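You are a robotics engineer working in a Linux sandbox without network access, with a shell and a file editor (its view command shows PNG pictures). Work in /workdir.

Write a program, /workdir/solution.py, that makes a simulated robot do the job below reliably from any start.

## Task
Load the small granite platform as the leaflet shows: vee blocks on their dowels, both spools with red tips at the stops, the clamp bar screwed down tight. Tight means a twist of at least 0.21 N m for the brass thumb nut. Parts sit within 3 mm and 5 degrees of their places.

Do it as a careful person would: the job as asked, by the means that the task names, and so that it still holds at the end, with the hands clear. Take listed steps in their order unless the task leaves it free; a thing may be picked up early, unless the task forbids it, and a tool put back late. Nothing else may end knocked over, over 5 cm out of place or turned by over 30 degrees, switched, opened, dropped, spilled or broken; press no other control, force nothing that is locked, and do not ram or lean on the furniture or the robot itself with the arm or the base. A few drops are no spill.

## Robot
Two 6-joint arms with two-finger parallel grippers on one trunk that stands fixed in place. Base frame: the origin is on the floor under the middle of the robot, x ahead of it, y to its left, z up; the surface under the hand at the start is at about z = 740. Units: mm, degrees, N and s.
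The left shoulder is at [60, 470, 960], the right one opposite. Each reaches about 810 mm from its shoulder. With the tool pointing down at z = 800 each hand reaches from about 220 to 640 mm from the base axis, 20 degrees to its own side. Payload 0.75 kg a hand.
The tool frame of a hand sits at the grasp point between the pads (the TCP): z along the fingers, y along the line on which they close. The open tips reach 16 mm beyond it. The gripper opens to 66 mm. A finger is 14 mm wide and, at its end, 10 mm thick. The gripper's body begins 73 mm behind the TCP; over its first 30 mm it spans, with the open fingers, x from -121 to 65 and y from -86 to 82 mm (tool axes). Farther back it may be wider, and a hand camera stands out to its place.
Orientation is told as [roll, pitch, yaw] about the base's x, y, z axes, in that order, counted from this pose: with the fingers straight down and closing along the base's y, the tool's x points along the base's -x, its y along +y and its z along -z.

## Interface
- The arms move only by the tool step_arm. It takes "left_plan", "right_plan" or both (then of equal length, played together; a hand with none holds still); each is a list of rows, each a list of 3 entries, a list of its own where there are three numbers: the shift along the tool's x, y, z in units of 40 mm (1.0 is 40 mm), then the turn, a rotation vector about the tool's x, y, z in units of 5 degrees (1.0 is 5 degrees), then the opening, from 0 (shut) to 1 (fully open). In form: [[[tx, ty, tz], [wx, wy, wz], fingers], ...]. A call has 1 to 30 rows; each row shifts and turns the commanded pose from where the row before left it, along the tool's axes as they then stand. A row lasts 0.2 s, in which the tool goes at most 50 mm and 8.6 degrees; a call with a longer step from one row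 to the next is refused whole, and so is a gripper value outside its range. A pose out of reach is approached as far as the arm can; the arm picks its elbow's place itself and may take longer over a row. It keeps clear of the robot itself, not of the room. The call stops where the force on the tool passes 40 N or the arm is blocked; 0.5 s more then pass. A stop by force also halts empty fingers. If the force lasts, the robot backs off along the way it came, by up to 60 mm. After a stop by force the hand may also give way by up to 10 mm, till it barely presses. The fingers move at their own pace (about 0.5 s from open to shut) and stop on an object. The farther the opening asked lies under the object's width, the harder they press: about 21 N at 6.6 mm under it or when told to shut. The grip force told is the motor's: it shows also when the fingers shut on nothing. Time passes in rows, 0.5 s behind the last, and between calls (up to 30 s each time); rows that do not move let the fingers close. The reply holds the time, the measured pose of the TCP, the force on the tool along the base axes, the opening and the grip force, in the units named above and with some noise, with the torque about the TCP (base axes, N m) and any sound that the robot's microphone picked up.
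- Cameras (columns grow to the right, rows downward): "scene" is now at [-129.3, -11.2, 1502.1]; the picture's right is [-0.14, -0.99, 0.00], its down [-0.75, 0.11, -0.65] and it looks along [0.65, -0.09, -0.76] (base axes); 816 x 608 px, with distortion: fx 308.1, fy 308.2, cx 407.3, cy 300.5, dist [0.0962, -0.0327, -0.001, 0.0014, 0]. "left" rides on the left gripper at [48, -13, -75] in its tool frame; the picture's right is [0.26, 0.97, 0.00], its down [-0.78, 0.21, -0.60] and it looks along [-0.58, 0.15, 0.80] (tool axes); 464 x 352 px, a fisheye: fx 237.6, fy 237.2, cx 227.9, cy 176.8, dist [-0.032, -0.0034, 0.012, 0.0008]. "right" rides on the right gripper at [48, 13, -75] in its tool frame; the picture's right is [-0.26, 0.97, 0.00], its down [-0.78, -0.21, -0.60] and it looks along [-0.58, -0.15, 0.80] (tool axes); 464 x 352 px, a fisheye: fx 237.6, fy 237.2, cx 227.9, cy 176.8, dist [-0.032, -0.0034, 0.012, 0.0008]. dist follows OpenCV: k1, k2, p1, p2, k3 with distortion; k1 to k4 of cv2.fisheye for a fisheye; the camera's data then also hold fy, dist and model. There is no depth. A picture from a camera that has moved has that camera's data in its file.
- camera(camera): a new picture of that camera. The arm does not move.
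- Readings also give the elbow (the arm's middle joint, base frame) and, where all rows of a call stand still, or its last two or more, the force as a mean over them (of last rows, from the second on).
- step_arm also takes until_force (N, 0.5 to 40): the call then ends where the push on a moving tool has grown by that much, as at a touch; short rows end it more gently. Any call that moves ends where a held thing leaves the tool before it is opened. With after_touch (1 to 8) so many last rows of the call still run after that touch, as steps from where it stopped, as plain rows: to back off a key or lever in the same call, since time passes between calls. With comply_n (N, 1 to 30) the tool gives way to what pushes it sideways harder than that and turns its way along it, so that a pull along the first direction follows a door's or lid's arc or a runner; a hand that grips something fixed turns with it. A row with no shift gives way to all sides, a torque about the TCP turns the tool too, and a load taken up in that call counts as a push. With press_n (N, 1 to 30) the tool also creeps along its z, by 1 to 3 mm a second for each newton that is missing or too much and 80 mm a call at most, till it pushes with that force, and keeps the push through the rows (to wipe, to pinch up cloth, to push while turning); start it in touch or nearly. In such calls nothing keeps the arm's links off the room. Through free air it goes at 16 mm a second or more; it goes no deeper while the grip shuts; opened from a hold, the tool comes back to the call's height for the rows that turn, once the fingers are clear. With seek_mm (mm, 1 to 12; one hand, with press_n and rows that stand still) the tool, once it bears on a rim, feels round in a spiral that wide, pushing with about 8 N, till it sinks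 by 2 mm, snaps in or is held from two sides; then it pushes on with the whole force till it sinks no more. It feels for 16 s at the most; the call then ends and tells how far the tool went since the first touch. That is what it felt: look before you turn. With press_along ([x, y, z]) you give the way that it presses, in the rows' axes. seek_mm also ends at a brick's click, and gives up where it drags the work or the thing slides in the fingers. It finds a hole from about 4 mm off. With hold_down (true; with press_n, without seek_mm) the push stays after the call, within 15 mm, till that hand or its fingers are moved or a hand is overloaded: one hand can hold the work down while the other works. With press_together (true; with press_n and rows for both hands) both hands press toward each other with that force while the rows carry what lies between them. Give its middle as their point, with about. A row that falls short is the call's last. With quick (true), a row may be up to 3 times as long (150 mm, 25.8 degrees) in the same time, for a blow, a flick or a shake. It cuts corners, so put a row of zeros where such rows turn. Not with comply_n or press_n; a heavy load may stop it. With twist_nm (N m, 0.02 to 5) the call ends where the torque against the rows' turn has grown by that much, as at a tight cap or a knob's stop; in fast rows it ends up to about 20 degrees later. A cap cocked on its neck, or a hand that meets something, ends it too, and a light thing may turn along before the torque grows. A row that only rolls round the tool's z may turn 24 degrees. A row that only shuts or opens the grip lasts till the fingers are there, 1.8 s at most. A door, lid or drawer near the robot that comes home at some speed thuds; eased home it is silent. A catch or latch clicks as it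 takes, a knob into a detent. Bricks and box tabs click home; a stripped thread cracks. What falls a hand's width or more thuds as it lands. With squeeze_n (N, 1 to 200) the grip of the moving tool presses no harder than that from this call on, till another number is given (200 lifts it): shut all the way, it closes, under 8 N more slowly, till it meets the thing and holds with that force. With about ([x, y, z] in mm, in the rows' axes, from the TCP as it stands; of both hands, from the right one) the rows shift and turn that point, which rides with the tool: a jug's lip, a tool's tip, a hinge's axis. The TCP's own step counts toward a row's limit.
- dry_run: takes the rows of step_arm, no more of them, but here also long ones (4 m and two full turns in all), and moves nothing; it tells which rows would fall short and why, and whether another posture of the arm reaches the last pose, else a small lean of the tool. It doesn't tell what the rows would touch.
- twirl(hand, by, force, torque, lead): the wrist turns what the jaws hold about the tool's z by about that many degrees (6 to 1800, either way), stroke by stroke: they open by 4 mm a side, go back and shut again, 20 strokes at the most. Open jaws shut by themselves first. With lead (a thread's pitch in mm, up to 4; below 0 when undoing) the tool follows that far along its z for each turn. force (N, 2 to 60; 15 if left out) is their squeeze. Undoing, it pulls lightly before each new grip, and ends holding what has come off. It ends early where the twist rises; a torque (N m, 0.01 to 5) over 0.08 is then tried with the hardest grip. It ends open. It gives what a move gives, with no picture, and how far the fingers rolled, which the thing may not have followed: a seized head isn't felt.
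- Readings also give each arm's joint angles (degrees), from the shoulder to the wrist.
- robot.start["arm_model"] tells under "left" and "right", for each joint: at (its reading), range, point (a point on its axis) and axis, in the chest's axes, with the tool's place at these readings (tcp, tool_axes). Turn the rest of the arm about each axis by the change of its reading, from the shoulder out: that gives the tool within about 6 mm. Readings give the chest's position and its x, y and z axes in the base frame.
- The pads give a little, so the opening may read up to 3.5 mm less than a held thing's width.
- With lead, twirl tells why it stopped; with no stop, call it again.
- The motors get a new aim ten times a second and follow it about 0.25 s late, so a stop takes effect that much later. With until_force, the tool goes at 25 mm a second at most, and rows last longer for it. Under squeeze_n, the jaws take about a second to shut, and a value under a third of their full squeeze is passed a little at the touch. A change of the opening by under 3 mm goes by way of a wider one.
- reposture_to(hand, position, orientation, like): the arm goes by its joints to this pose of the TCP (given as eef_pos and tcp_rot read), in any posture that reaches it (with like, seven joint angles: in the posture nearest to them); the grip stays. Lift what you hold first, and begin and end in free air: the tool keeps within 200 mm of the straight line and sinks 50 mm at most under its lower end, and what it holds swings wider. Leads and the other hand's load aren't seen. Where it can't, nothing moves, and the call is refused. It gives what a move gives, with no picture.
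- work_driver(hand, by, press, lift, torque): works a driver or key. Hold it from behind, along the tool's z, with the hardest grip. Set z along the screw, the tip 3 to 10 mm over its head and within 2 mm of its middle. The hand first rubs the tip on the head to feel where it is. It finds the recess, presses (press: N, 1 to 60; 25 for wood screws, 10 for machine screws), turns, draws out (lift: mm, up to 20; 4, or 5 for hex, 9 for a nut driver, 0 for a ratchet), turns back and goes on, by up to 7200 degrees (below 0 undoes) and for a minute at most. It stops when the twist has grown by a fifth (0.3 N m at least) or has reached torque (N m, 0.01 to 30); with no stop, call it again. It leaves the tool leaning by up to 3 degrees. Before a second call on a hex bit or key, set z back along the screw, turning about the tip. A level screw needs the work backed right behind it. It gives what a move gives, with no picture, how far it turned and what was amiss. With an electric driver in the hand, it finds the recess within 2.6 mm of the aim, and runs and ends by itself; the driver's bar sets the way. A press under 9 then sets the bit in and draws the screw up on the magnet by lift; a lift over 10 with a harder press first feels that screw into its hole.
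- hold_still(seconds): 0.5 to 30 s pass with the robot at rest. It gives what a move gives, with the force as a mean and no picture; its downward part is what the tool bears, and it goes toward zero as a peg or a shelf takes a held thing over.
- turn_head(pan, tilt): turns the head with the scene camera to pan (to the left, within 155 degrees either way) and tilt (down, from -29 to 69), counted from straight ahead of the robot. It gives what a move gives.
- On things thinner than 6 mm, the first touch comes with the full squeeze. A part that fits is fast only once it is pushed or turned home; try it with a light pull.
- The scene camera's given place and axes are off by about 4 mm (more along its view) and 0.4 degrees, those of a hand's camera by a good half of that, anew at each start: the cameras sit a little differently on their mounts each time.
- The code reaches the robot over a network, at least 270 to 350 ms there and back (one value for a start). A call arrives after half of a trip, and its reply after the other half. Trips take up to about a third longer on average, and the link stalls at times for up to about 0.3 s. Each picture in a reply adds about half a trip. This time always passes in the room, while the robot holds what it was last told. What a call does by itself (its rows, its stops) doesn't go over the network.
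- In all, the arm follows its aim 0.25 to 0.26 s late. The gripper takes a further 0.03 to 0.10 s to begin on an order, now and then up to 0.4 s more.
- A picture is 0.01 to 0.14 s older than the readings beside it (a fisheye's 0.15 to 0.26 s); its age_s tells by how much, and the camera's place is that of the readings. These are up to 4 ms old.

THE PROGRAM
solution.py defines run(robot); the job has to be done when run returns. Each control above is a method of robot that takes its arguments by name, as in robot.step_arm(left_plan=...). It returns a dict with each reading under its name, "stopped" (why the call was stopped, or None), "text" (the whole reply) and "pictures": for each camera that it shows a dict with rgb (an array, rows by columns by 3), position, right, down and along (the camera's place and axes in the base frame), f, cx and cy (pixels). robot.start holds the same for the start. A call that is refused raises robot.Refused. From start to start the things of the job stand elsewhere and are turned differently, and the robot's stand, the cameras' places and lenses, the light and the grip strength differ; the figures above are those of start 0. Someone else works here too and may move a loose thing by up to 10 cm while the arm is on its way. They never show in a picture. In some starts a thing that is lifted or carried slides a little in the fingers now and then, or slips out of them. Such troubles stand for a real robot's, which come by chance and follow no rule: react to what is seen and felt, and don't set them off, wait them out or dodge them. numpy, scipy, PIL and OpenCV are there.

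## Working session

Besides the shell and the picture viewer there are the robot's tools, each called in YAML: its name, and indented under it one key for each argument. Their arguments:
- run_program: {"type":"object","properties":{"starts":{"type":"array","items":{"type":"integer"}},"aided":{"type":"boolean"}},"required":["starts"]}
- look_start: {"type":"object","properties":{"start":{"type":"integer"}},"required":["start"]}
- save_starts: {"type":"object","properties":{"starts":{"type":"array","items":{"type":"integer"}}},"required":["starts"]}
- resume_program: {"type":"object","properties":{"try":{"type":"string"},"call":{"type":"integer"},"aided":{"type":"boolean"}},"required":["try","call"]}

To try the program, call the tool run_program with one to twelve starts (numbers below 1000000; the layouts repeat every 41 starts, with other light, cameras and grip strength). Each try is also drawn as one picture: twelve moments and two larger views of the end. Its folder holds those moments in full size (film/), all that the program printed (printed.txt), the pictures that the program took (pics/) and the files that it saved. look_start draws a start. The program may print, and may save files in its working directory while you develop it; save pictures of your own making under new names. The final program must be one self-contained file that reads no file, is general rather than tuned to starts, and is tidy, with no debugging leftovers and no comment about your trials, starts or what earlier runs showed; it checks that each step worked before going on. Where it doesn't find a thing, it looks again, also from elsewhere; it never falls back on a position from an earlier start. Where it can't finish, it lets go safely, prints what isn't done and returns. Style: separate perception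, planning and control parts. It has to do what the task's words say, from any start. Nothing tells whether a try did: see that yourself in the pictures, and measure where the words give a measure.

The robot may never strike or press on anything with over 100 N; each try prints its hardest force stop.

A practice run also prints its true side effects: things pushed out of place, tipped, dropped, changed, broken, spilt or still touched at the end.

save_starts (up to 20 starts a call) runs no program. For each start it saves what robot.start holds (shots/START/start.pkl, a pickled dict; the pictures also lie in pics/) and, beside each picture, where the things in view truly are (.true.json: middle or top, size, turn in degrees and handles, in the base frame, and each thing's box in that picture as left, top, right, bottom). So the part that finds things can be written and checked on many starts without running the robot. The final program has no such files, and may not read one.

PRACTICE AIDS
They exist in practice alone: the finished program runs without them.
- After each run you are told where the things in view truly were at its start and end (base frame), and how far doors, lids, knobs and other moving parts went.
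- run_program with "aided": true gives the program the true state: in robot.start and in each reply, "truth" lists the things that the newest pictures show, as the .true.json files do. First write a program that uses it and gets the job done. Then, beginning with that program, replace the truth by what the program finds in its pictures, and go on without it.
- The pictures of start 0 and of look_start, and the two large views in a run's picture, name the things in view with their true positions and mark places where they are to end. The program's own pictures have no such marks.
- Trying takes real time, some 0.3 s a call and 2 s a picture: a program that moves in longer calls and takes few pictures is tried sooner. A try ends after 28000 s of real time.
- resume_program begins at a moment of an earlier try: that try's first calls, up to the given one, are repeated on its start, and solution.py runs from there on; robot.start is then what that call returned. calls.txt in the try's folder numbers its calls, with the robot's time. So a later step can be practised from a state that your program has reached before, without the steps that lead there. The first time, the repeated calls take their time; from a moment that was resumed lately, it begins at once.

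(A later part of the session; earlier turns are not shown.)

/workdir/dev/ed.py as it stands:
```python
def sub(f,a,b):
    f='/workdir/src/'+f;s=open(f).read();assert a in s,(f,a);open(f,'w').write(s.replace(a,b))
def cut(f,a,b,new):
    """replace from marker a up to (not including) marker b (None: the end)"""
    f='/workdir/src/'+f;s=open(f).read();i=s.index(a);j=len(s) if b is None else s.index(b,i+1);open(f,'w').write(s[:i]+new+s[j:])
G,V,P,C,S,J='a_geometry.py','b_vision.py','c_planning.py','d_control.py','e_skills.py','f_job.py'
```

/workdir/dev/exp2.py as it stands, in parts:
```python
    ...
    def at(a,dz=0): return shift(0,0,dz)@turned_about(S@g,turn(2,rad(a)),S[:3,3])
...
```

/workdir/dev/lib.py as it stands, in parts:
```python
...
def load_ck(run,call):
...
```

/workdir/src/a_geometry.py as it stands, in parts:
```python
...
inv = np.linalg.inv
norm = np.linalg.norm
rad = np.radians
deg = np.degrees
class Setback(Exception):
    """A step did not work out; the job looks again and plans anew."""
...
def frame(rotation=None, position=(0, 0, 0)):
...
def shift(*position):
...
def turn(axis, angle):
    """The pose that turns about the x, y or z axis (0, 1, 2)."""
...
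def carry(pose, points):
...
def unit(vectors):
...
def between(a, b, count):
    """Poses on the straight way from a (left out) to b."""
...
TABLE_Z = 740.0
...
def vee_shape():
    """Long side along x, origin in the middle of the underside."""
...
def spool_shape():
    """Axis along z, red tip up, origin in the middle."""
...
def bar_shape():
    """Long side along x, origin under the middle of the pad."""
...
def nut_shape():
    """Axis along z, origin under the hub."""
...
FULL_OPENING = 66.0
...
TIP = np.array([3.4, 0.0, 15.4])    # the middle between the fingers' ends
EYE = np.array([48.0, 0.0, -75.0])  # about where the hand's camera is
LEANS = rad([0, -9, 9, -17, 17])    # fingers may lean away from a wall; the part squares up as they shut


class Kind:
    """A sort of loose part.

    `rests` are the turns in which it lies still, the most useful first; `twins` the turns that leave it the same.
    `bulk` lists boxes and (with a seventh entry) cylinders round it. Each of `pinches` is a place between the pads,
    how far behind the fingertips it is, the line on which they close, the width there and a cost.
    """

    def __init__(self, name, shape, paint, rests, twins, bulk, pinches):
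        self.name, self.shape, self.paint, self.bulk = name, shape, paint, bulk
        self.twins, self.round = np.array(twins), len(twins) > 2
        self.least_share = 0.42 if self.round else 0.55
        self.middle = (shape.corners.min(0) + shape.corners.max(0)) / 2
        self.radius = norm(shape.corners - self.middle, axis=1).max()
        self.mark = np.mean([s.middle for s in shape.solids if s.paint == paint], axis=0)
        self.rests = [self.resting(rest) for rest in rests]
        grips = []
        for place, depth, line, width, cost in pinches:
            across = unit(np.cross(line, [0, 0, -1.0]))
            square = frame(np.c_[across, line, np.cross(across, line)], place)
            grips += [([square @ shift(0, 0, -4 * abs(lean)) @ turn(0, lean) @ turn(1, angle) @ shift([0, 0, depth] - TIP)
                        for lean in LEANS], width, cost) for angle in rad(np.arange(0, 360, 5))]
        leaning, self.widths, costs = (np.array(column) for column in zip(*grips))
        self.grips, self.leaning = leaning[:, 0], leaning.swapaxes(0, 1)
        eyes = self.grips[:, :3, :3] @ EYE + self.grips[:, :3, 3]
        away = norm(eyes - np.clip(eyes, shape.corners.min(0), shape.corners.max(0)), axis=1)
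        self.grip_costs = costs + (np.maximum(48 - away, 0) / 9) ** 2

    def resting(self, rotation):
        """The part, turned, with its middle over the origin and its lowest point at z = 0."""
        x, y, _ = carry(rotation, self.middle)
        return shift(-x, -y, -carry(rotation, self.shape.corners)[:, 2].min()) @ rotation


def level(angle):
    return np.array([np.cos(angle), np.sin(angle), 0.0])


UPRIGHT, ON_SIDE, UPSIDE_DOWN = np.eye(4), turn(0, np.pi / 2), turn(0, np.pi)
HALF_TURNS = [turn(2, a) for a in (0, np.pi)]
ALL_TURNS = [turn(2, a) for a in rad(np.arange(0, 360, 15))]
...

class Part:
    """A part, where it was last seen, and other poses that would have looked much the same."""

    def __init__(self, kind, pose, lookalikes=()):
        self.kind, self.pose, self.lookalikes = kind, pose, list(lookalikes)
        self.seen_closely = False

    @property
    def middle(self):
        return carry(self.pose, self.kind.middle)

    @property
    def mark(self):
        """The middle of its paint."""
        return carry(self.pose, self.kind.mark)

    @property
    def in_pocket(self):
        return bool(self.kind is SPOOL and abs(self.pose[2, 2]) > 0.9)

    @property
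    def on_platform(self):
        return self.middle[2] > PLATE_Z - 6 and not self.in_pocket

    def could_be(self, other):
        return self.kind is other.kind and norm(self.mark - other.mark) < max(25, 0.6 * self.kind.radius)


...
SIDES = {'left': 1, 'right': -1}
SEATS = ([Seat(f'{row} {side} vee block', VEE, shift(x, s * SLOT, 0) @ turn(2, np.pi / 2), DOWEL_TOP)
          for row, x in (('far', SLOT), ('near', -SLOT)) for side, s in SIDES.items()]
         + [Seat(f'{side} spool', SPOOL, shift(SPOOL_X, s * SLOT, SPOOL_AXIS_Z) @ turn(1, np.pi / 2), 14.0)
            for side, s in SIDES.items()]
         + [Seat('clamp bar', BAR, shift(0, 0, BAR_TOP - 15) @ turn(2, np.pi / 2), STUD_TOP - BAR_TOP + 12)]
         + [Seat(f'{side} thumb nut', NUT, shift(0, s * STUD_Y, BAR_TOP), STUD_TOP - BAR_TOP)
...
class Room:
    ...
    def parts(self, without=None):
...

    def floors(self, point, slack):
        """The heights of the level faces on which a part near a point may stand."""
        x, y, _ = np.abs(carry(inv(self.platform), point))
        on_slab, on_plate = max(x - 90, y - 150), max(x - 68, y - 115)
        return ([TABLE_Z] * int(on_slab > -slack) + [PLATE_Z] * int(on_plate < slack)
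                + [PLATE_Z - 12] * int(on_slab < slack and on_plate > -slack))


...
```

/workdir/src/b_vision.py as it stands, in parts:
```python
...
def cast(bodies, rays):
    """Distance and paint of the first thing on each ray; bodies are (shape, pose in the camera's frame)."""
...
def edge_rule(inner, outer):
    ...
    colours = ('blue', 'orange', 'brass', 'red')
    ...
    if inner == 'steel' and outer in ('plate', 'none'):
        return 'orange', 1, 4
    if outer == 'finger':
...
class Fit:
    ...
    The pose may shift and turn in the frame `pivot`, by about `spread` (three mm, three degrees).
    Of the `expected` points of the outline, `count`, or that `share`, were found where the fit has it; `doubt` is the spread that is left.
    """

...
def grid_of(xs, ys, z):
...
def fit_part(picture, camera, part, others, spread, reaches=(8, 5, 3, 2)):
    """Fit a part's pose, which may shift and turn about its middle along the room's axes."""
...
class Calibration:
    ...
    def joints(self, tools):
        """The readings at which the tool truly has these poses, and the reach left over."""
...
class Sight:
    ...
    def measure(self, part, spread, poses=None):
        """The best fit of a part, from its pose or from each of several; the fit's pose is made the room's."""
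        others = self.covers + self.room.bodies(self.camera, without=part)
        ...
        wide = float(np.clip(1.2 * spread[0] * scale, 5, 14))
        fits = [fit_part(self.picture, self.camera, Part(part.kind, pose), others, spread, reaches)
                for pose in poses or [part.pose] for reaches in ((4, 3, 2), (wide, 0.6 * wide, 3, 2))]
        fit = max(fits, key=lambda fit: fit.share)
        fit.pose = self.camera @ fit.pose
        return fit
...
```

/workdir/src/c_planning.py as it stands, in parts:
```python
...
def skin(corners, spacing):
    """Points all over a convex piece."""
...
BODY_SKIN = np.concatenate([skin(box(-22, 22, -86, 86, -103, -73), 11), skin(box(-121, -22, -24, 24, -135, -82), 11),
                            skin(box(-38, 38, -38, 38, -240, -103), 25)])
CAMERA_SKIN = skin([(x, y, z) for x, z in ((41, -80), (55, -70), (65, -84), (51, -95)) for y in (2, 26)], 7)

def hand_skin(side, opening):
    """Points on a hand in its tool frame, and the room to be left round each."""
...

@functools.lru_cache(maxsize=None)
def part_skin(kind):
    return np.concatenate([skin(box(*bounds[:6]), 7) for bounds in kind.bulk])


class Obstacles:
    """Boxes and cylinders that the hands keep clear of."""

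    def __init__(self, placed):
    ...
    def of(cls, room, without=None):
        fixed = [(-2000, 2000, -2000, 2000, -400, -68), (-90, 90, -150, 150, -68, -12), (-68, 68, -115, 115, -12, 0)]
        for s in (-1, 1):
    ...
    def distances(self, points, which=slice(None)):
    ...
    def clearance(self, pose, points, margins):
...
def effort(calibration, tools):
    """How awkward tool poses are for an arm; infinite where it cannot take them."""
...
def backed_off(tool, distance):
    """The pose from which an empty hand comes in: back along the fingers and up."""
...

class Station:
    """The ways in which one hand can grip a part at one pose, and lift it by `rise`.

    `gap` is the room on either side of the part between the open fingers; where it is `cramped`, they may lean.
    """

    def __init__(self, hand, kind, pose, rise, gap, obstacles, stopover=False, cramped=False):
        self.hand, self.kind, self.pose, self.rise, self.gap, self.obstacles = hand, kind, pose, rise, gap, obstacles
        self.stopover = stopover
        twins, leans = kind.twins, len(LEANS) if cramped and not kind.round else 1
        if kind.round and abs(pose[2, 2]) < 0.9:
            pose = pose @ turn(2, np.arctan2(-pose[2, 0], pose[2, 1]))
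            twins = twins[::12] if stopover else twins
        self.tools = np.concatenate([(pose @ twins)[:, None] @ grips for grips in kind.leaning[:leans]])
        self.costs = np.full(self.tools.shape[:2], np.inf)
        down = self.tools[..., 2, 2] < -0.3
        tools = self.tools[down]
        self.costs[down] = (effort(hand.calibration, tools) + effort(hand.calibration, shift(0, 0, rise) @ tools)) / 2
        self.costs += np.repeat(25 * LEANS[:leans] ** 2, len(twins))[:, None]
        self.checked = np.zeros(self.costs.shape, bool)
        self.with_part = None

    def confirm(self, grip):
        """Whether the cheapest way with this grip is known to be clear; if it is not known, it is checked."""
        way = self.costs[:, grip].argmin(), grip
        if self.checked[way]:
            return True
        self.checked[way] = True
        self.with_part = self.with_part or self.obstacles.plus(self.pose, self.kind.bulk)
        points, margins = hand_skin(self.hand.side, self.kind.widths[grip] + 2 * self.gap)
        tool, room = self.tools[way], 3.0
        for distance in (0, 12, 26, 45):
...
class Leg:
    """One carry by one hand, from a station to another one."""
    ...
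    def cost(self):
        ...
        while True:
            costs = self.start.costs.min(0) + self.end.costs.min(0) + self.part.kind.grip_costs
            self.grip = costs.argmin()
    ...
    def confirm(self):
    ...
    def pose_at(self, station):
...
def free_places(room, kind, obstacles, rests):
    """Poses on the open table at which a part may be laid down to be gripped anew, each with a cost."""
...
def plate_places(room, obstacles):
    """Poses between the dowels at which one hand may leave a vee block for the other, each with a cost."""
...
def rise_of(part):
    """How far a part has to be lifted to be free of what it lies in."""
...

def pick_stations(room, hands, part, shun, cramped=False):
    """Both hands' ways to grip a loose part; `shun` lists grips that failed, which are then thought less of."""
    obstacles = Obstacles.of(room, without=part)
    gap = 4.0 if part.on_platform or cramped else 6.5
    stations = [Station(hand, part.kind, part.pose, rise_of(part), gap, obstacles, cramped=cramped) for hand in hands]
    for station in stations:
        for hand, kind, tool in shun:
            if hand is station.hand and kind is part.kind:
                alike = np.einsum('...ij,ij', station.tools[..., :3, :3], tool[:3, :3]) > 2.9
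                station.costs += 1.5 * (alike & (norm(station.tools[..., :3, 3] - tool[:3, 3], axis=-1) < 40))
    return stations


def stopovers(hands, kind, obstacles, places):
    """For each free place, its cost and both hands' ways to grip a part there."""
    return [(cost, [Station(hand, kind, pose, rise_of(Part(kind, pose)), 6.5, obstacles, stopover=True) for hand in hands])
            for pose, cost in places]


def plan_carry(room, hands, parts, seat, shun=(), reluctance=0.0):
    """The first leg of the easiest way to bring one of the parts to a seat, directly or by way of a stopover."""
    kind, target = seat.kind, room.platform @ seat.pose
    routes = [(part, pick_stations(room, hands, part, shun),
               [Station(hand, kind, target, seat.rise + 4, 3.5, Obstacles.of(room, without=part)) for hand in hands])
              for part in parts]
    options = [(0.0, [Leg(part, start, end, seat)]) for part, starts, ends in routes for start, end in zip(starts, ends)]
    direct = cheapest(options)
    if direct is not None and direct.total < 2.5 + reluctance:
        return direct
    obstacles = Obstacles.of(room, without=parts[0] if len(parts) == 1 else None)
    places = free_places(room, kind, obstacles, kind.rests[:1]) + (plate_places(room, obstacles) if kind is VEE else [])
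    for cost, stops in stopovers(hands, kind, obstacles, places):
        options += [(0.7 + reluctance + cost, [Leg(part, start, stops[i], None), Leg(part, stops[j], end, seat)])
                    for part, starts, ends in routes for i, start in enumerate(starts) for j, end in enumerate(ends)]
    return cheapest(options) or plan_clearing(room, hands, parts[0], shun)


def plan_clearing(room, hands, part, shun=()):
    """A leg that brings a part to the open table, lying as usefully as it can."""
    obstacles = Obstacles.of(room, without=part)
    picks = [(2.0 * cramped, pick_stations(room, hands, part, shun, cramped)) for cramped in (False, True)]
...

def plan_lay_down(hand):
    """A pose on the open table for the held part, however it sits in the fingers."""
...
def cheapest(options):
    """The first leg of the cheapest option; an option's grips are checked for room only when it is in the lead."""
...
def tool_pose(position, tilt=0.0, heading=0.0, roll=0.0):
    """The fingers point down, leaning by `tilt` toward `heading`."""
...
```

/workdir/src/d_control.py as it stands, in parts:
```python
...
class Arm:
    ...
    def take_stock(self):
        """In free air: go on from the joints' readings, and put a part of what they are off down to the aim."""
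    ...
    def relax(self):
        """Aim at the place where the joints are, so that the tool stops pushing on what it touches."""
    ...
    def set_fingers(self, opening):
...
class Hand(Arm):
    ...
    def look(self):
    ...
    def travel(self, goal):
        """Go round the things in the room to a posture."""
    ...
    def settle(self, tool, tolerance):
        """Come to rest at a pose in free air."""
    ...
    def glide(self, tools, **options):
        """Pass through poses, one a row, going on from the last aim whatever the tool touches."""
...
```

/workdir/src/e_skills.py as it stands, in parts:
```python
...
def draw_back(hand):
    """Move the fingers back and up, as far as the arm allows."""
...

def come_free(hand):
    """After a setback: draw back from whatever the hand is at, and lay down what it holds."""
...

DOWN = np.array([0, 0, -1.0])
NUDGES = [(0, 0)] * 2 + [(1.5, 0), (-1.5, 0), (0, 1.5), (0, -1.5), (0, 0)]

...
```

View /workdir/pics/m.png

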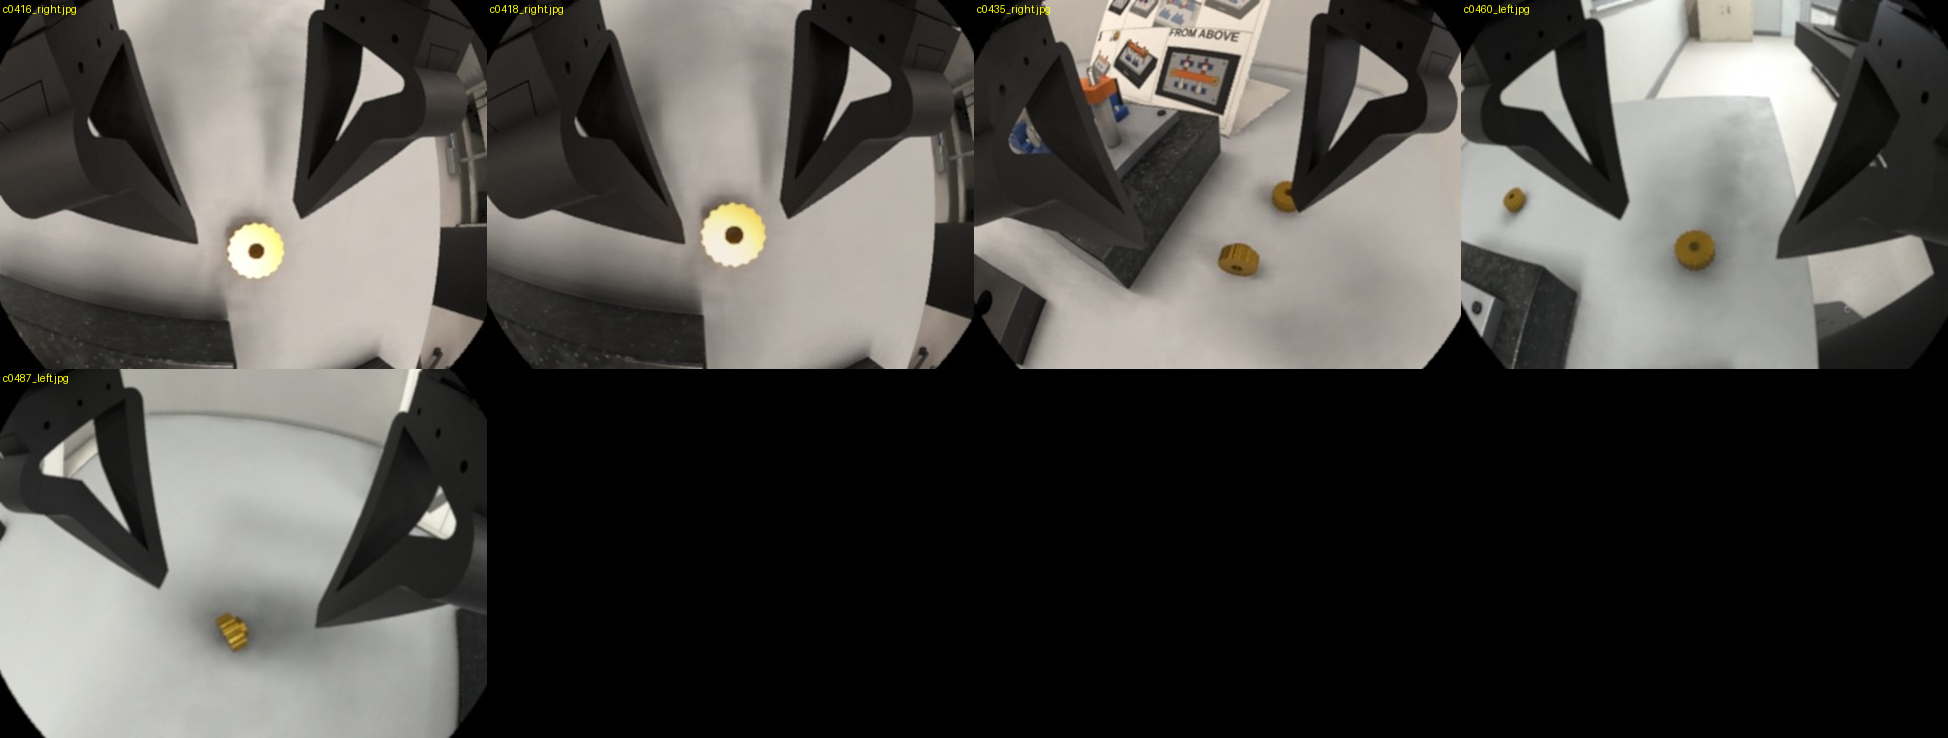

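```bash
cd /workdir && rm -rf src_ctx6 && cp -r src src_ctx6 && cat > dev/e1.py <<'EOF'
exec(open('/workdir/dev/ed.py').read())
# ---- geometry
sub(G,"""LEANS = rad([0, -9, 9, -17, 17])    # fingers may lean away from a wall; the part squares up as they shut
""","""# Where room is short the fingers may stay shallow, or lean away from a wall: (mm, degrees, cost)
MAKESHIFTS = [(0, 0, 0.0), (3.5, 0, 0.5), (0.6, -9, 1.0), (0.6, 9, 1.0), (1.2, -17, 2.5), (1.2, 17, 2.5)]
""")
cut(G,"class Kind:","class Part:",'''class Kind:
    """A sort of loose part.

    `rests` are the turns in which it lies still, the most useful first; from a turn of `topple` about its x axis it
    still falls back to the first. `twins` are the turns that leave it the same. `bulk` lists boxes and (with a seventh
    entry) cylinders round it. Each of `pinches` is a place between the pads, how far behind the fingertips it is, the
    line on which they close, the width there and a cost.
    """

    def __init__(self, name, shape, paint, rests, topple, twins, bulk, pinches):
        self.name, self.shape, self.paint, self.bulk = name, shape, paint, bulk
        self.twins, self.round = np.array(twins), len(twins) > 2
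        self.least_share = {'red': 0.35, 'brass': 0.42}.get(paint, 0.55)
        self.middle = (shape.corners.min(0) + shape.corners.max(0)) / 2
        self.radius = norm(shape.corners - self.middle, axis=1).max()
        self.mark = np.mean([s.middle for s in shape.solids if s.paint == paint], axis=0)
        self.rests = [self.resting(rest) for rest in rests]
        self.toppling = [self.resting(turn(0, rad(topple * share))) for share in (0.5, 1) if topple]
        grips = []
        for place, depth, line, width, cost in pinches:
            across = unit(np.cross(line, [0, 1.0, 0] if line[2] else [0, 0, -1.0]))
            square = frame(np.c_[across, line, np.cross(across, line)], place)
            grips += [([square @ turn(1, angle) @ shift(0, 0, -back) @ turn(0, rad(lean)) @ shift([0, 0, depth] - TIP)
                        for back, lean, _ in MAKESHIFTS], width, cost) for angle in rad(np.arange(0, 360, 5))]
        makeshifts, self.widths, costs = (np.array(column) for column in zip(*grips))
        self.grips, self.makeshifts = makeshifts[:, 0], makeshifts.swapaxes(0, 1)
        self.usual = costs < 2
        eyes = self.grips[:, :3, :3] @ EYE + self.grips[:, :3, 3]
        away = norm(eyes - np.clip(eyes, shape.corners.min(0), shape.corners.max(0)), axis=1)
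        self.grip_costs = costs + (np.maximum(48 - away, 0) / 9) ** 2

    def resting(self, rotation):
        """The part, turned, with its middle over the origin and its lowest point at z = 0."""
        x, y, _ = carry(rotation, self.middle)
        return shift(-x, -y, -carry(rotation, self.shape.corners)[:, 2].min()) @ rotation

    def rest_of(self, pose):
        """Which of the rests a pose is in; their number if it is in none."""
        return next((k for k, rest in enumerate(self.rests) if (self.twins[:, :3, :3] @ rest[2, :3] @ pose[2, :3]).max() > 0.98),
                    len(self.rests))


def level(angle):
    return np.array([np.cos(angle), np.sin(angle), 0.0])


UP = np.array([0, 0, 1.0])
UPRIGHT, ON_SIDE, UPSIDE_DOWN = np.eye(4), turn(0, np.pi / 2), turn(0, np.pi)
HALF_TURNS = [turn(2, a) for a in (0, np.pi)]
ALL_TURNS = [turn(2, a) for a in rad(np.arange(0, 360, 15))]
VEE = Kind('vee block', vee_shape(), 'blue', [UPRIGHT, ON_SIDE, UPSIDE_DOWN], 24, HALF_TURNS,
           [(-29, 29, -9, 9, 0, 10), (-16, 16, -9, 9, 0, 30)],
           [((0, 0, 24), 5, level(0), 32, 0.0), ((0, 0, 25), 2, level(0), 32, 0.6),
            ((0, 0, 12), 6, level(np.pi / 2), 18, 0.3)]
           + [((s * 11, 0, 19), 4, level(np.pi / 2), 18, 1.0) for s in (-1, 1)]
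           + [((0, 0, 23), 4, level(s * np.arctan2(9, 16)), 36.7, 1.6) for s in (-1, 1)]
           + [((0, 0, 5), 1, level(0), 58, 2.5)]
           + [((x, 0, width / 2), 3, s * UP, width, 2.2) for x, width in ((0, 23), (13, 30), (24, 10)) for s in (-1, 1)])
SPOOL = Kind('spool', spool_shape(), 'red', [turn(1, np.pi / 2), UPRIGHT, UPSIDE_DOWN], 0, ALL_TURNS,
             [(-11, 11, -11, 11, -50, 50, True)],
             [((0, 0, z), 6.5, level(0), 22, abs(z) / 20) for z in (-7, 0, 7)])
BAR = Kind('clamp bar', bar_shape(), 'orange', [UPRIGHT, ON_SIDE, UPSIDE_DOWN], 44, HALF_TURNS,
           [(-100, 100, -11, 11, 0, 15)],
           [((x, 0, 11), 6, level(np.pi / 2), 22, (x / 28) ** 2) for x in range(-50, 51, 10)]
           + [((x, 0, 7.5), 2, s * UP, 15, 2 + x / 20) for x in (0, 20, 40) for s in (-1, 1)])
NUT = Kind('thumb nut', nut_shape(), 'brass', [UPRIGHT, ON_SIDE, UPSIDE_DOWN], 30, ALL_TURNS,
           [(-15, 15, -15, 15, 0, 17, True)],
           [((0, 0, 11), 3, level(0), 30, 0.0)] + [((0, 0, 8.5), 3, s * UP, 17, 2.2) for s in (-1, 1)])
KINDS = (VEE, SPOOL, BAR, NUT)


''')
# ---- vision
sub(V,"return 'orange', 1, 4","return 'orange', 1, 2.5")
sub(V,"""        fits = [fit_part(self.picture, self.camera, Part(part.kind, pose), others, spread, reaches)
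                for pose in poses or [part.pose] for reaches in ((4, 3, 2), (wide, 0.6 * wide, 3, 2))]
        fit = max(fits, key=lambda fit: fit.share)
""","""        fits = [(fit_part(self.picture, self.camera, Part(part.kind, pose), others, spread, reaches), 0.06 * (k > 0))
                for k, pose in enumerate(poses or [part.pose]) for reaches in ((4, 3, 2), (wide, 0.6 * wide, 3, 2))]
        fit = max(fits, key=lambda found: found[0].share - found[1])[0]
""")
sub(V,'''"""The best fit of a part, from its pose or from each of several; the fit's pose is made the room's."""''',
      '''"""The best fit of a part, from its pose or from several, the likeliest first; the fit's pose is the room's."""''')
sub(V,"""    Of the `expected` points of the outline, `count`, or that `share`, were found where the fit has it; `doubt` is the spread that is left.
""","""    Of the `expected` points of the outline, `count` were found where the fit has them; `share` is that as a part of
    all. `doubt` is the spread that is left.
""")
# ---- planning
sub(P,"""CAMERA_SKIN = skin(""","""CAMERA_SKIN = skin(""")
sub(P,'''@functools.lru_cache(maxsize=None)
def part_skin(kind):''','''@functools.lru_cache(maxsize=None)
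def body_corners(side):
    points = np.r_[BODY_SKIN, CAMERA_SKIN * [1, -SIDES[side], 1]]
    return points[ConvexHull(points).vertices]


@functools.lru_cache(maxsize=None)
def part_skin(kind):''')
sub(P,"(-90, 90, -150, 150, -68, -12), (-68","(-93, 93, -153, 153, -68, -12), (-68")
cut(P,"class Station:","    def confirm(self, grip):",'''class Station:
    """The ways in which one hand can grip a part at one pose, and lift it by `rise`.

    `gap` is the room on either side of the part between the open fingers; where it is `cramped`, makeshifts count.
    Only the grips that are `wanted` are looked at.
    """

    def __init__(self, hand, kind, pose, rise, gap, obstacles, wanted, stopover=False, cramped=False):
        self.hand, self.kind, self.pose, self.rise, self.gap, self.obstacles = hand, kind, pose, rise, gap, obstacles
        self.stopover = stopover
        twins, count = kind.twins, 1 if not cramped else 2 if kind.round else len(MAKESHIFTS)
        if kind.round and abs(pose[2, 2]) < 0.97:
            pose = pose @ turn(2, np.arctan2(-pose[2, 0], pose[2, 1]))
            twins = twins[::12] if stopover else twins
        self.tools = np.concatenate([(pose @ twins)[:, None] @ grips for grips in kind.makeshifts[:count]])
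        self.costs = np.full(self.tools.shape[:2], np.inf)
        fit = (self.tools[..., 2, 2] < -0.3) & wanted
        fit[fit] = (self.tools[fit][:, 2, :3] @ body_corners(hand.side).T).min(1) + self.tools[fit][:, 2, 3] > TABLE_Z + 3
        tools = self.tools[fit]
        self.costs[fit] = (effort(hand.calibration, tools) + effort(hand.calibration, shift(0, 0, rise) @ tools)) / 2
        self.costs += np.repeat([cost for _, _, cost in MAKESHIFTS[:count]], len(twins))[:, None]
        self.checked = np.zeros(self.costs.shape, bool)
        self.with_part = None

    @property
    def grip_costs(self):
        return self.costs.min(0)

''')
sub(P,"""        points, margins = hand_skin(self.hand.side, self.kind.widths[grip] + 2 * self.gap)
""","""        points, margins = hand_skin(self.hand.side, min(self.kind.widths[grip] + 2 * self.gap, FULL_OPENING))
""")
sub(P,"costs = self.start.costs.min(0) + self.end.costs.min(0) + self.part.kind.grip_costs","costs = self.start.grip_costs + self.end.grip_costs + self.part.kind.grip_costs")
cut(P,"def pick_stations(","def plan_lay_down(",'''def pick_stations(room, hands, part, shun, cramped=False):
    """Both hands' ways to grip a loose part; `shun` lists grips that failed, which are then thought less of."""
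    kind, obstacles = part.kind, Obstacles.of(room, without=part)
    gap = 4.0 if part.on_platform or cramped else 6.5
    stations = [Station(hand, kind, part.pose, rise_of(part), gap, obstacles, kind.usual | cramped, cramped=cramped)
                for hand in hands]
    for station in stations:
        for hand, failed, tool in shun:
            if hand is station.hand and failed is kind:
                alike = np.einsum('...ij,ij', station.tools[..., :3, :3], tool[:3, :3]) > 2.9
                station.costs += 1.5 * (alike & (norm(station.tools[..., :3, 3] - tool[:3, 3], axis=-1) < 40))
    return stations


def stopovers(hands, kind, obstacles, places, wanted):
    """For each free place, its cost and both hands' ways to grip a part there."""
    return [(cost, [Station(hand, kind, pose, rise_of(Part(kind, pose)), 6.5, obstacles, wanted, stopover=True)
                    for hand in hands]) for pose, cost in places]


def plan_carry(room, hands, parts, seat, shun=(), reluctance=0.0):
    """The first leg of the easiest way to bring one of the parts to a seat, directly or by a stopover; or None."""
    kind, target = seat.kind, room.platform @ seat.pose
    routes = [(part, pick_stations(room, hands, part, shun),
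               [Station(hand, kind, target, seat.rise + 4, 3.5, Obstacles.of(room, without=part), kind.usual)
                for hand in hands]) for part in parts]
    options = [(0.0, [Leg(part, start, end, seat)]) for part, starts, ends in routes for start, end in zip(starts, ends)]
    direct = cheapest(options)
    if direct is not None and direct.total < 2.5 + reluctance:
        return direct
    obstacles = Obstacles.of(room, without=parts[0] if len(parts) == 1 else None)
    places = free_places(room, kind, obstacles, kind.rests[:1]) + (plate_places(room, obstacles) if kind is VEE else [])
    for cost, stops in stopovers(hands, kind, obstacles, places, kind.usual):
        options += [(0.7 + reluctance + cost, [Leg(part, start, stops[i], None), Leg(part, stops[j], end, seat)])
                    for part, starts, ends in routes for i, start in enumerate(starts) for j, end in enumerate(ends)]
    return cheapest(options)


def plan_clearing(room, hands, part, shun=()):
    """A leg that brings a part to the open table, where it lies rightly or can be set right from; or None."""
    kind, obstacles = part.kind, Obstacles.of(room, without=part)
    picks = [(1.0 * cramped, pick_stations(room, hands, part, shun, cramped)) for cramped in (False, True)]
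    places = [(pose, cost + 0.4 * k) for k, rest in enumerate(kind.rests[:1] + kind.toppling)
              for pose, cost in free_places(room, kind, obstacles, [rest])]
    stops = stopovers(hands, kind, obstacles, places, True)
    if stops and kind is not SPOOL:
        righting = [np.min([cost + both[k].grip_costs for cost, both in stops], axis=0) + kind.grip_costs for k in (0, 1)]
        for cost, both in stopovers(hands, kind, obstacles, free_places(room, kind, obstacles, kind.rests[1:2]), True):
            stops.append((cost + 2 + min(min((stop.grip_costs + on).min() for stop, on in zip(both, righting)), 8), both))
    stops = [(cost + 6 * (norm(both[0].pose[:2, 3] - part.middle[:2]) < 50), both) for cost, both in stops]
    return cheapest([(extra + cost, [Leg(part, start, stop, None)])
                     for cost, both in stops for extra, starts in picks for start, stop in zip(starts, both)])


def plan_drag(room, hands, part):
    """A hand, its pose with the shut fingertips on top of a part, and a shift that gives the part more room."""
    kind, obstacles = part.kind, Obstacles.of(room, without=part)
    points, walls = carry(part.pose, part_skin(kind)), slice(3 if part.on_platform else 1, None)

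    def crowding(move):
        return np.exp(-np.maximum(obstacles.distances(points + move, walls), -3) / 14).max(0).mean()

    def keeps_clear(move):
        gaps = [obstacles.distances(points + move * share, walls).min() for share in np.linspace(0, 1, 7)]
        return min(gaps) > min(gaps[0] - 1.5, 2) and room.is_safe(part.middle + move, part.on_platform)

    moves = [level(angle) * length for angle in rad(np.arange(0, 360, 15)) for length in (15, 25, 40, 60)]
    moves.sort(key=lambda move: crowding(move) + norm(move) / 2000 + (not keeps_clear(move)))
    spots = carry(part.pose, [kind.middle + [x, 0, 0] for x in ((0, -40, 40) if kind is BAR else (0,))])
    spots = [top_at(part, spot) for spot in spots]
    wishes = [(tilt, heading, roll) for tilt in rad(np.arange(0, 46, 9)) for heading in rad(np.arange(0, 360, 20))
              for roll in rad(np.arange(0, 360, 30))]
    tools = np.array([tool_pose(spot, *wish) @ shift(-TIP) for spot in spots for wish in wishes])
    for move in moves[:16:3]:
        costs = np.array([effort(hand.calibration, tools) + effort(hand.calibration, shift(move) @ tools)
                          + effort(hand.calibration, shift(0, 0, 40) @ tools) for hand in hands])
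        costs += np.repeat([norm(spot[:2] - part.middle[:2]) / 30 for spot in spots], len(wishes))
        for k, i in zip(*np.unravel_index(np.argsort(costs, axis=None)[:600], costs.shape)):
            way = [tools[i], shift(move) @ tools[i], shift(move / 2) @ tools[i], backed_off(tools[i], 20), backed_off(tools[i], 45)]
            if np.isfinite(costs[k, i]) and all(obstacles.clearance(tool, *hand_skin(hands[k].side, 0)) > 1.5 for tool in way):
                return hands[k], tools[i], move
    raise Setback(f'no hand can get at the {kind.name}')


def top_at(part, point):
    """The point of a part's upper side that is above another one."""
    above = np.array([point[0], point[1], part.middle[2] + 200])
    depth = cast([(part.kind.shape, shift(-above) @ part.pose)], unit(grid_of([-2, 0, 2], [-2, 0, 2], -200.0)))[0].min()
    return above - UP * min(depth, 200)


''')
sub(G,'''    def floors(self, point, slack):''','''    def is_safe(self, point, on_platform):
        """Whether a point is well away from the edges of the plate, or of the table."""
        x, y, _ = carry(inv(self.platform), point)
        return abs(x) < 60 and abs(y) < 108 if on_platform else x > -245 and y > -385

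    def floors(self, point, slack):''')
# ---- skills
sub(S,"DOWN = np.array([0, 0, -1.0])\n","DOWN = -UP\n")
sub(S,'''def come_free(hand):''','''def drag(hand, part, tool, move):
    """Draw a part along with the shut fingertips on its top."""
    grip = inv(part.pose) @ tool
    hand.travel(hand.joints(backed_off(tool, 45)))
    fit = hand.look().measure(part, [4, 4, 3, 3, 3, 4])
    if fit.share > part.kind.least_share:
        tool = shift(carry(fit.pose @ grip, TIP) - carry(tool, TIP)) @ tool
    hand.set_fingers(0)
    hand.settle(backed_off(tool, 10), 2.0)
    hand.take_stock()
    way = [shift(0, 0, z) @ tool for z in (4, 1, -1, -2, -2)]
    way += between(way[-1], shift(move) @ way[-1], int(norm(move) / 3))
    stopped = hand.glide(way, pushes=[DOWN * min(k, 4) for k in range(len(way))])
    part.pose = shift(move) @ part.pose
    hand.relax()
    draw_back(hand)
    if stopped:
        raise Setback(f'the {hand.side} hand met something: {stopped}')


def come_free(hand):''')
EOF
python3 dev/e1.py && cat > dev/t35.py <<'EOF'
exec(open('/workdir/dev/lib.py').read())
def show(leg):
    if leg is None: return None
    p=leg.pose_at(leg.end);t0=leg.pose_at(leg.start)@leg.part.kind.grips[leg.grip]
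    return leg.hand.side,int(leg.grip//72),int(leg.grip%72*5),round(leg.total,1),p[:3,3].round().tolist(),'tilt',round(deg(np.arccos(p[2,2]))),leg.seat and leg.seat.name
job=load_ck('023_start13',233);room=job.room
part=room.loose[0];print(part.middle,part.pose[2])
for yaw in range(0,360,30):
    p=Part(VEE,shift(583,397,740)@turn(2,rad(yaw))@VEE.rests[1]);room.loose[0]=p;t=time.time()
    print(yaw,show(plan_carry(room,job.hands,[p],SEATS[2])),'%.1f'%(time.time()-t),show(plan_clearing(room,job.hands,p)),'%.1f'%(time.time()-t))
for yaw in range(0,180,45):
    p=Part(VEE,shift(583,397,740)@turn(2,rad(yaw))@VEE.rests[2]);room.loose[0]=p;t=time.time()
    print('upside',yaw,show(plan_clearing(room,job.hands,p)),'%.1f'%(time.time()-t))
for ck in (248,266):
    job=load_ck('023_start7',ck);room=job.room;p=[p for p in room.loose if p.kind is BAR][0];t=time.time()
    print(p.middle,show(plan_clearing(room,job.hands,p)),'%.1f'%(time.time()-t))
    h,tool,move=plan_drag(room,job.hands,p);print(h.side,tool.round(2),move,'%.1f'%(time.time()-t))
EOF
python3 dev/t35.py
```

```text
[583.98 399.97 748.7 ] [  0.    1.    0.  748.7]
0 ('left', 0, 300, np.float64(3.8), [582.0, 398.0, 740.0], 'tilt', 0, None) 3.2 ('left', 0, 285, np.float64(2.2), [530.0, 403.0, 744.0], 'tilt', 24, None) 12.2
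30 None 2.8 ('left', 0, 280, np.float64(2.5), [530.0, 403.0, 744.0], 'tilt', 24, None) 10.9
60 None 2.5 ('left', 0, 275, np.float64(2.6), [530.0, 403.0, 744.0], 'tilt', 24, None) 10.7
90 None 2.5 ('left', 0, 275, np.float64(2.6), [530.0, 403.0, 744.0], 'tilt', 24, None) 10.5
120 None 2.7 ('left', 0, 280, np.float64(2.5), [530.0, 403.0, 744.0], 'tilt', 24, None) 10.8
150 ('left', 0, 295, np.float64(4.2), [582.0, 398.0, 740.0], 'tilt', 0, None) 3.1 ('left', 0, 285, np.float64(2.3), [530.0, 403.0, 744.0], 'tilt', 24, None) 11.2
180 ('left', 0, 300, np.float64(3.5), [582.0, 398.0, 740.0], 'tilt', 0, None) 2.7 ('left', 0, 290, np.float64(2.2), [530.0, 403.0, 744.0], 'tilt', 24, None) 11.0/workdir/dev/t35.py:5: RuntimeWarning: invalid value encountered in arccos
  return leg.hand.side,int(leg.grip//72),int(leg.grip%72*5),round(leg.total,1),p[:3,3].round().tolist(),'tilt',round(deg(np.arccos(p[2,2]))),leg.seat and leg.seat.name
Traceback (most recent call last):
  File "/workdir/dev/t35.py", line 10, in <module>
    print(yaw,show(plan_carry(room,job.hands,[p],SEATS[2])),'%.1f'%(time.time()-t),show(plan_clearing(room,job.hands,p)),'%.1f'%(time.time()-t))
              ~~~~^^^^^^^^^^^^^^^^^^^^^^^^^^^^^^^^^^^^^^^^^
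  File "/workdir/dev/t35.py", line 5, in show
    return leg.hand.side,int(leg.grip//72),int(leg.grip%72*5),round(leg.total,1),p[:3,3].round().tolist(),'tilt',round(deg(np.arccos(p[2,2]))),leg.seat and leg.seat.name
                                                                                                                 ~~~~~^^^^^^^^^^^^^^^^^^^^^^^^
ValueError: cannot convert float NaN to integer
```

```bash
cd /workdir && sed -i 's/np.arccos(p\[2,2\])/np.arccos(np.clip(p[2,2],-1,1))/; s/range(0,360,30)/range(210,360,60)/' dev/t35.py && python3 dev/t35.py
```

```text
[583.98 399.97 748.7 ] [  0.    1.    0.  748.7]
210 ('left', 1, 40, np.float64(3.5), [582.0, 398.0, 740.0], 'tilt', 0, None) 3.0 ('left', 0, 290, np.float64(2.2), [530.0, 403.0, 744.0], 'tilt', 24, None) 11.9
270 ('left', 0, 295, np.float64(4.1), [582.0, 398.0, 740.0], 'tilt', 0, None) 3.1 ('left', 0, 290, np.float64(2.4), [530.0, 403.0, 744.0], 'tilt', 24, None) 11.2
330 ('left', 1, 40, np.float64(3.5), [582.0, 398.0, 740.0], 'tilt', 0, None) 2.7 ('left', 0, 290, np.float64(2.2), [530.0, 403.0, 744.0], 'tilt', 24, None) 10.9
upside 0 ('left', 7, 220, np.float64(9.2), [512.0, 413.0, 749.0], 'tilt', 90, None) 7.7
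upside 45 ('left', 7, 220, np.float64(9.2), [512.0, 413.0, 749.0], 'tilt', 90, None) 7.7
upside 90 ('left', 7, 125, np.float64(10.3), [533.0, 383.0, 749.0], 'tilt', 90, None) 7.7
upside 135 ('left', 7, 220, np.float64(9.2), [512.0, 413.0, 749.0], 'tilt', 90, None) 7.6
[414.94  43.09 747.51] ('left', 2, 345, np.float64(4.4), [474.0, 490.0, 740.0], 'tilt', 0, None) 14.4
left [[ -0.34  -0.94   0.   416.1 ]
 [ -0.94   0.34   0.    46.28]
 [ -0.     0.    -1.   770.4 ]
 [  0.     0.     0.     1.  ]] [-10.61  10.61   0.  ] 15.9
[425.35  41.39 747.51] None 11.5
left [[  1.    -0.01   0.08 420.75]
 [  0.01  -0.99  -0.14  43.46]
 [  0.08   0.14  -0.99 769.94]
 [  0.     0.     0.     1.  ]] [-20.   -34.64   0.  ] 12.3
```

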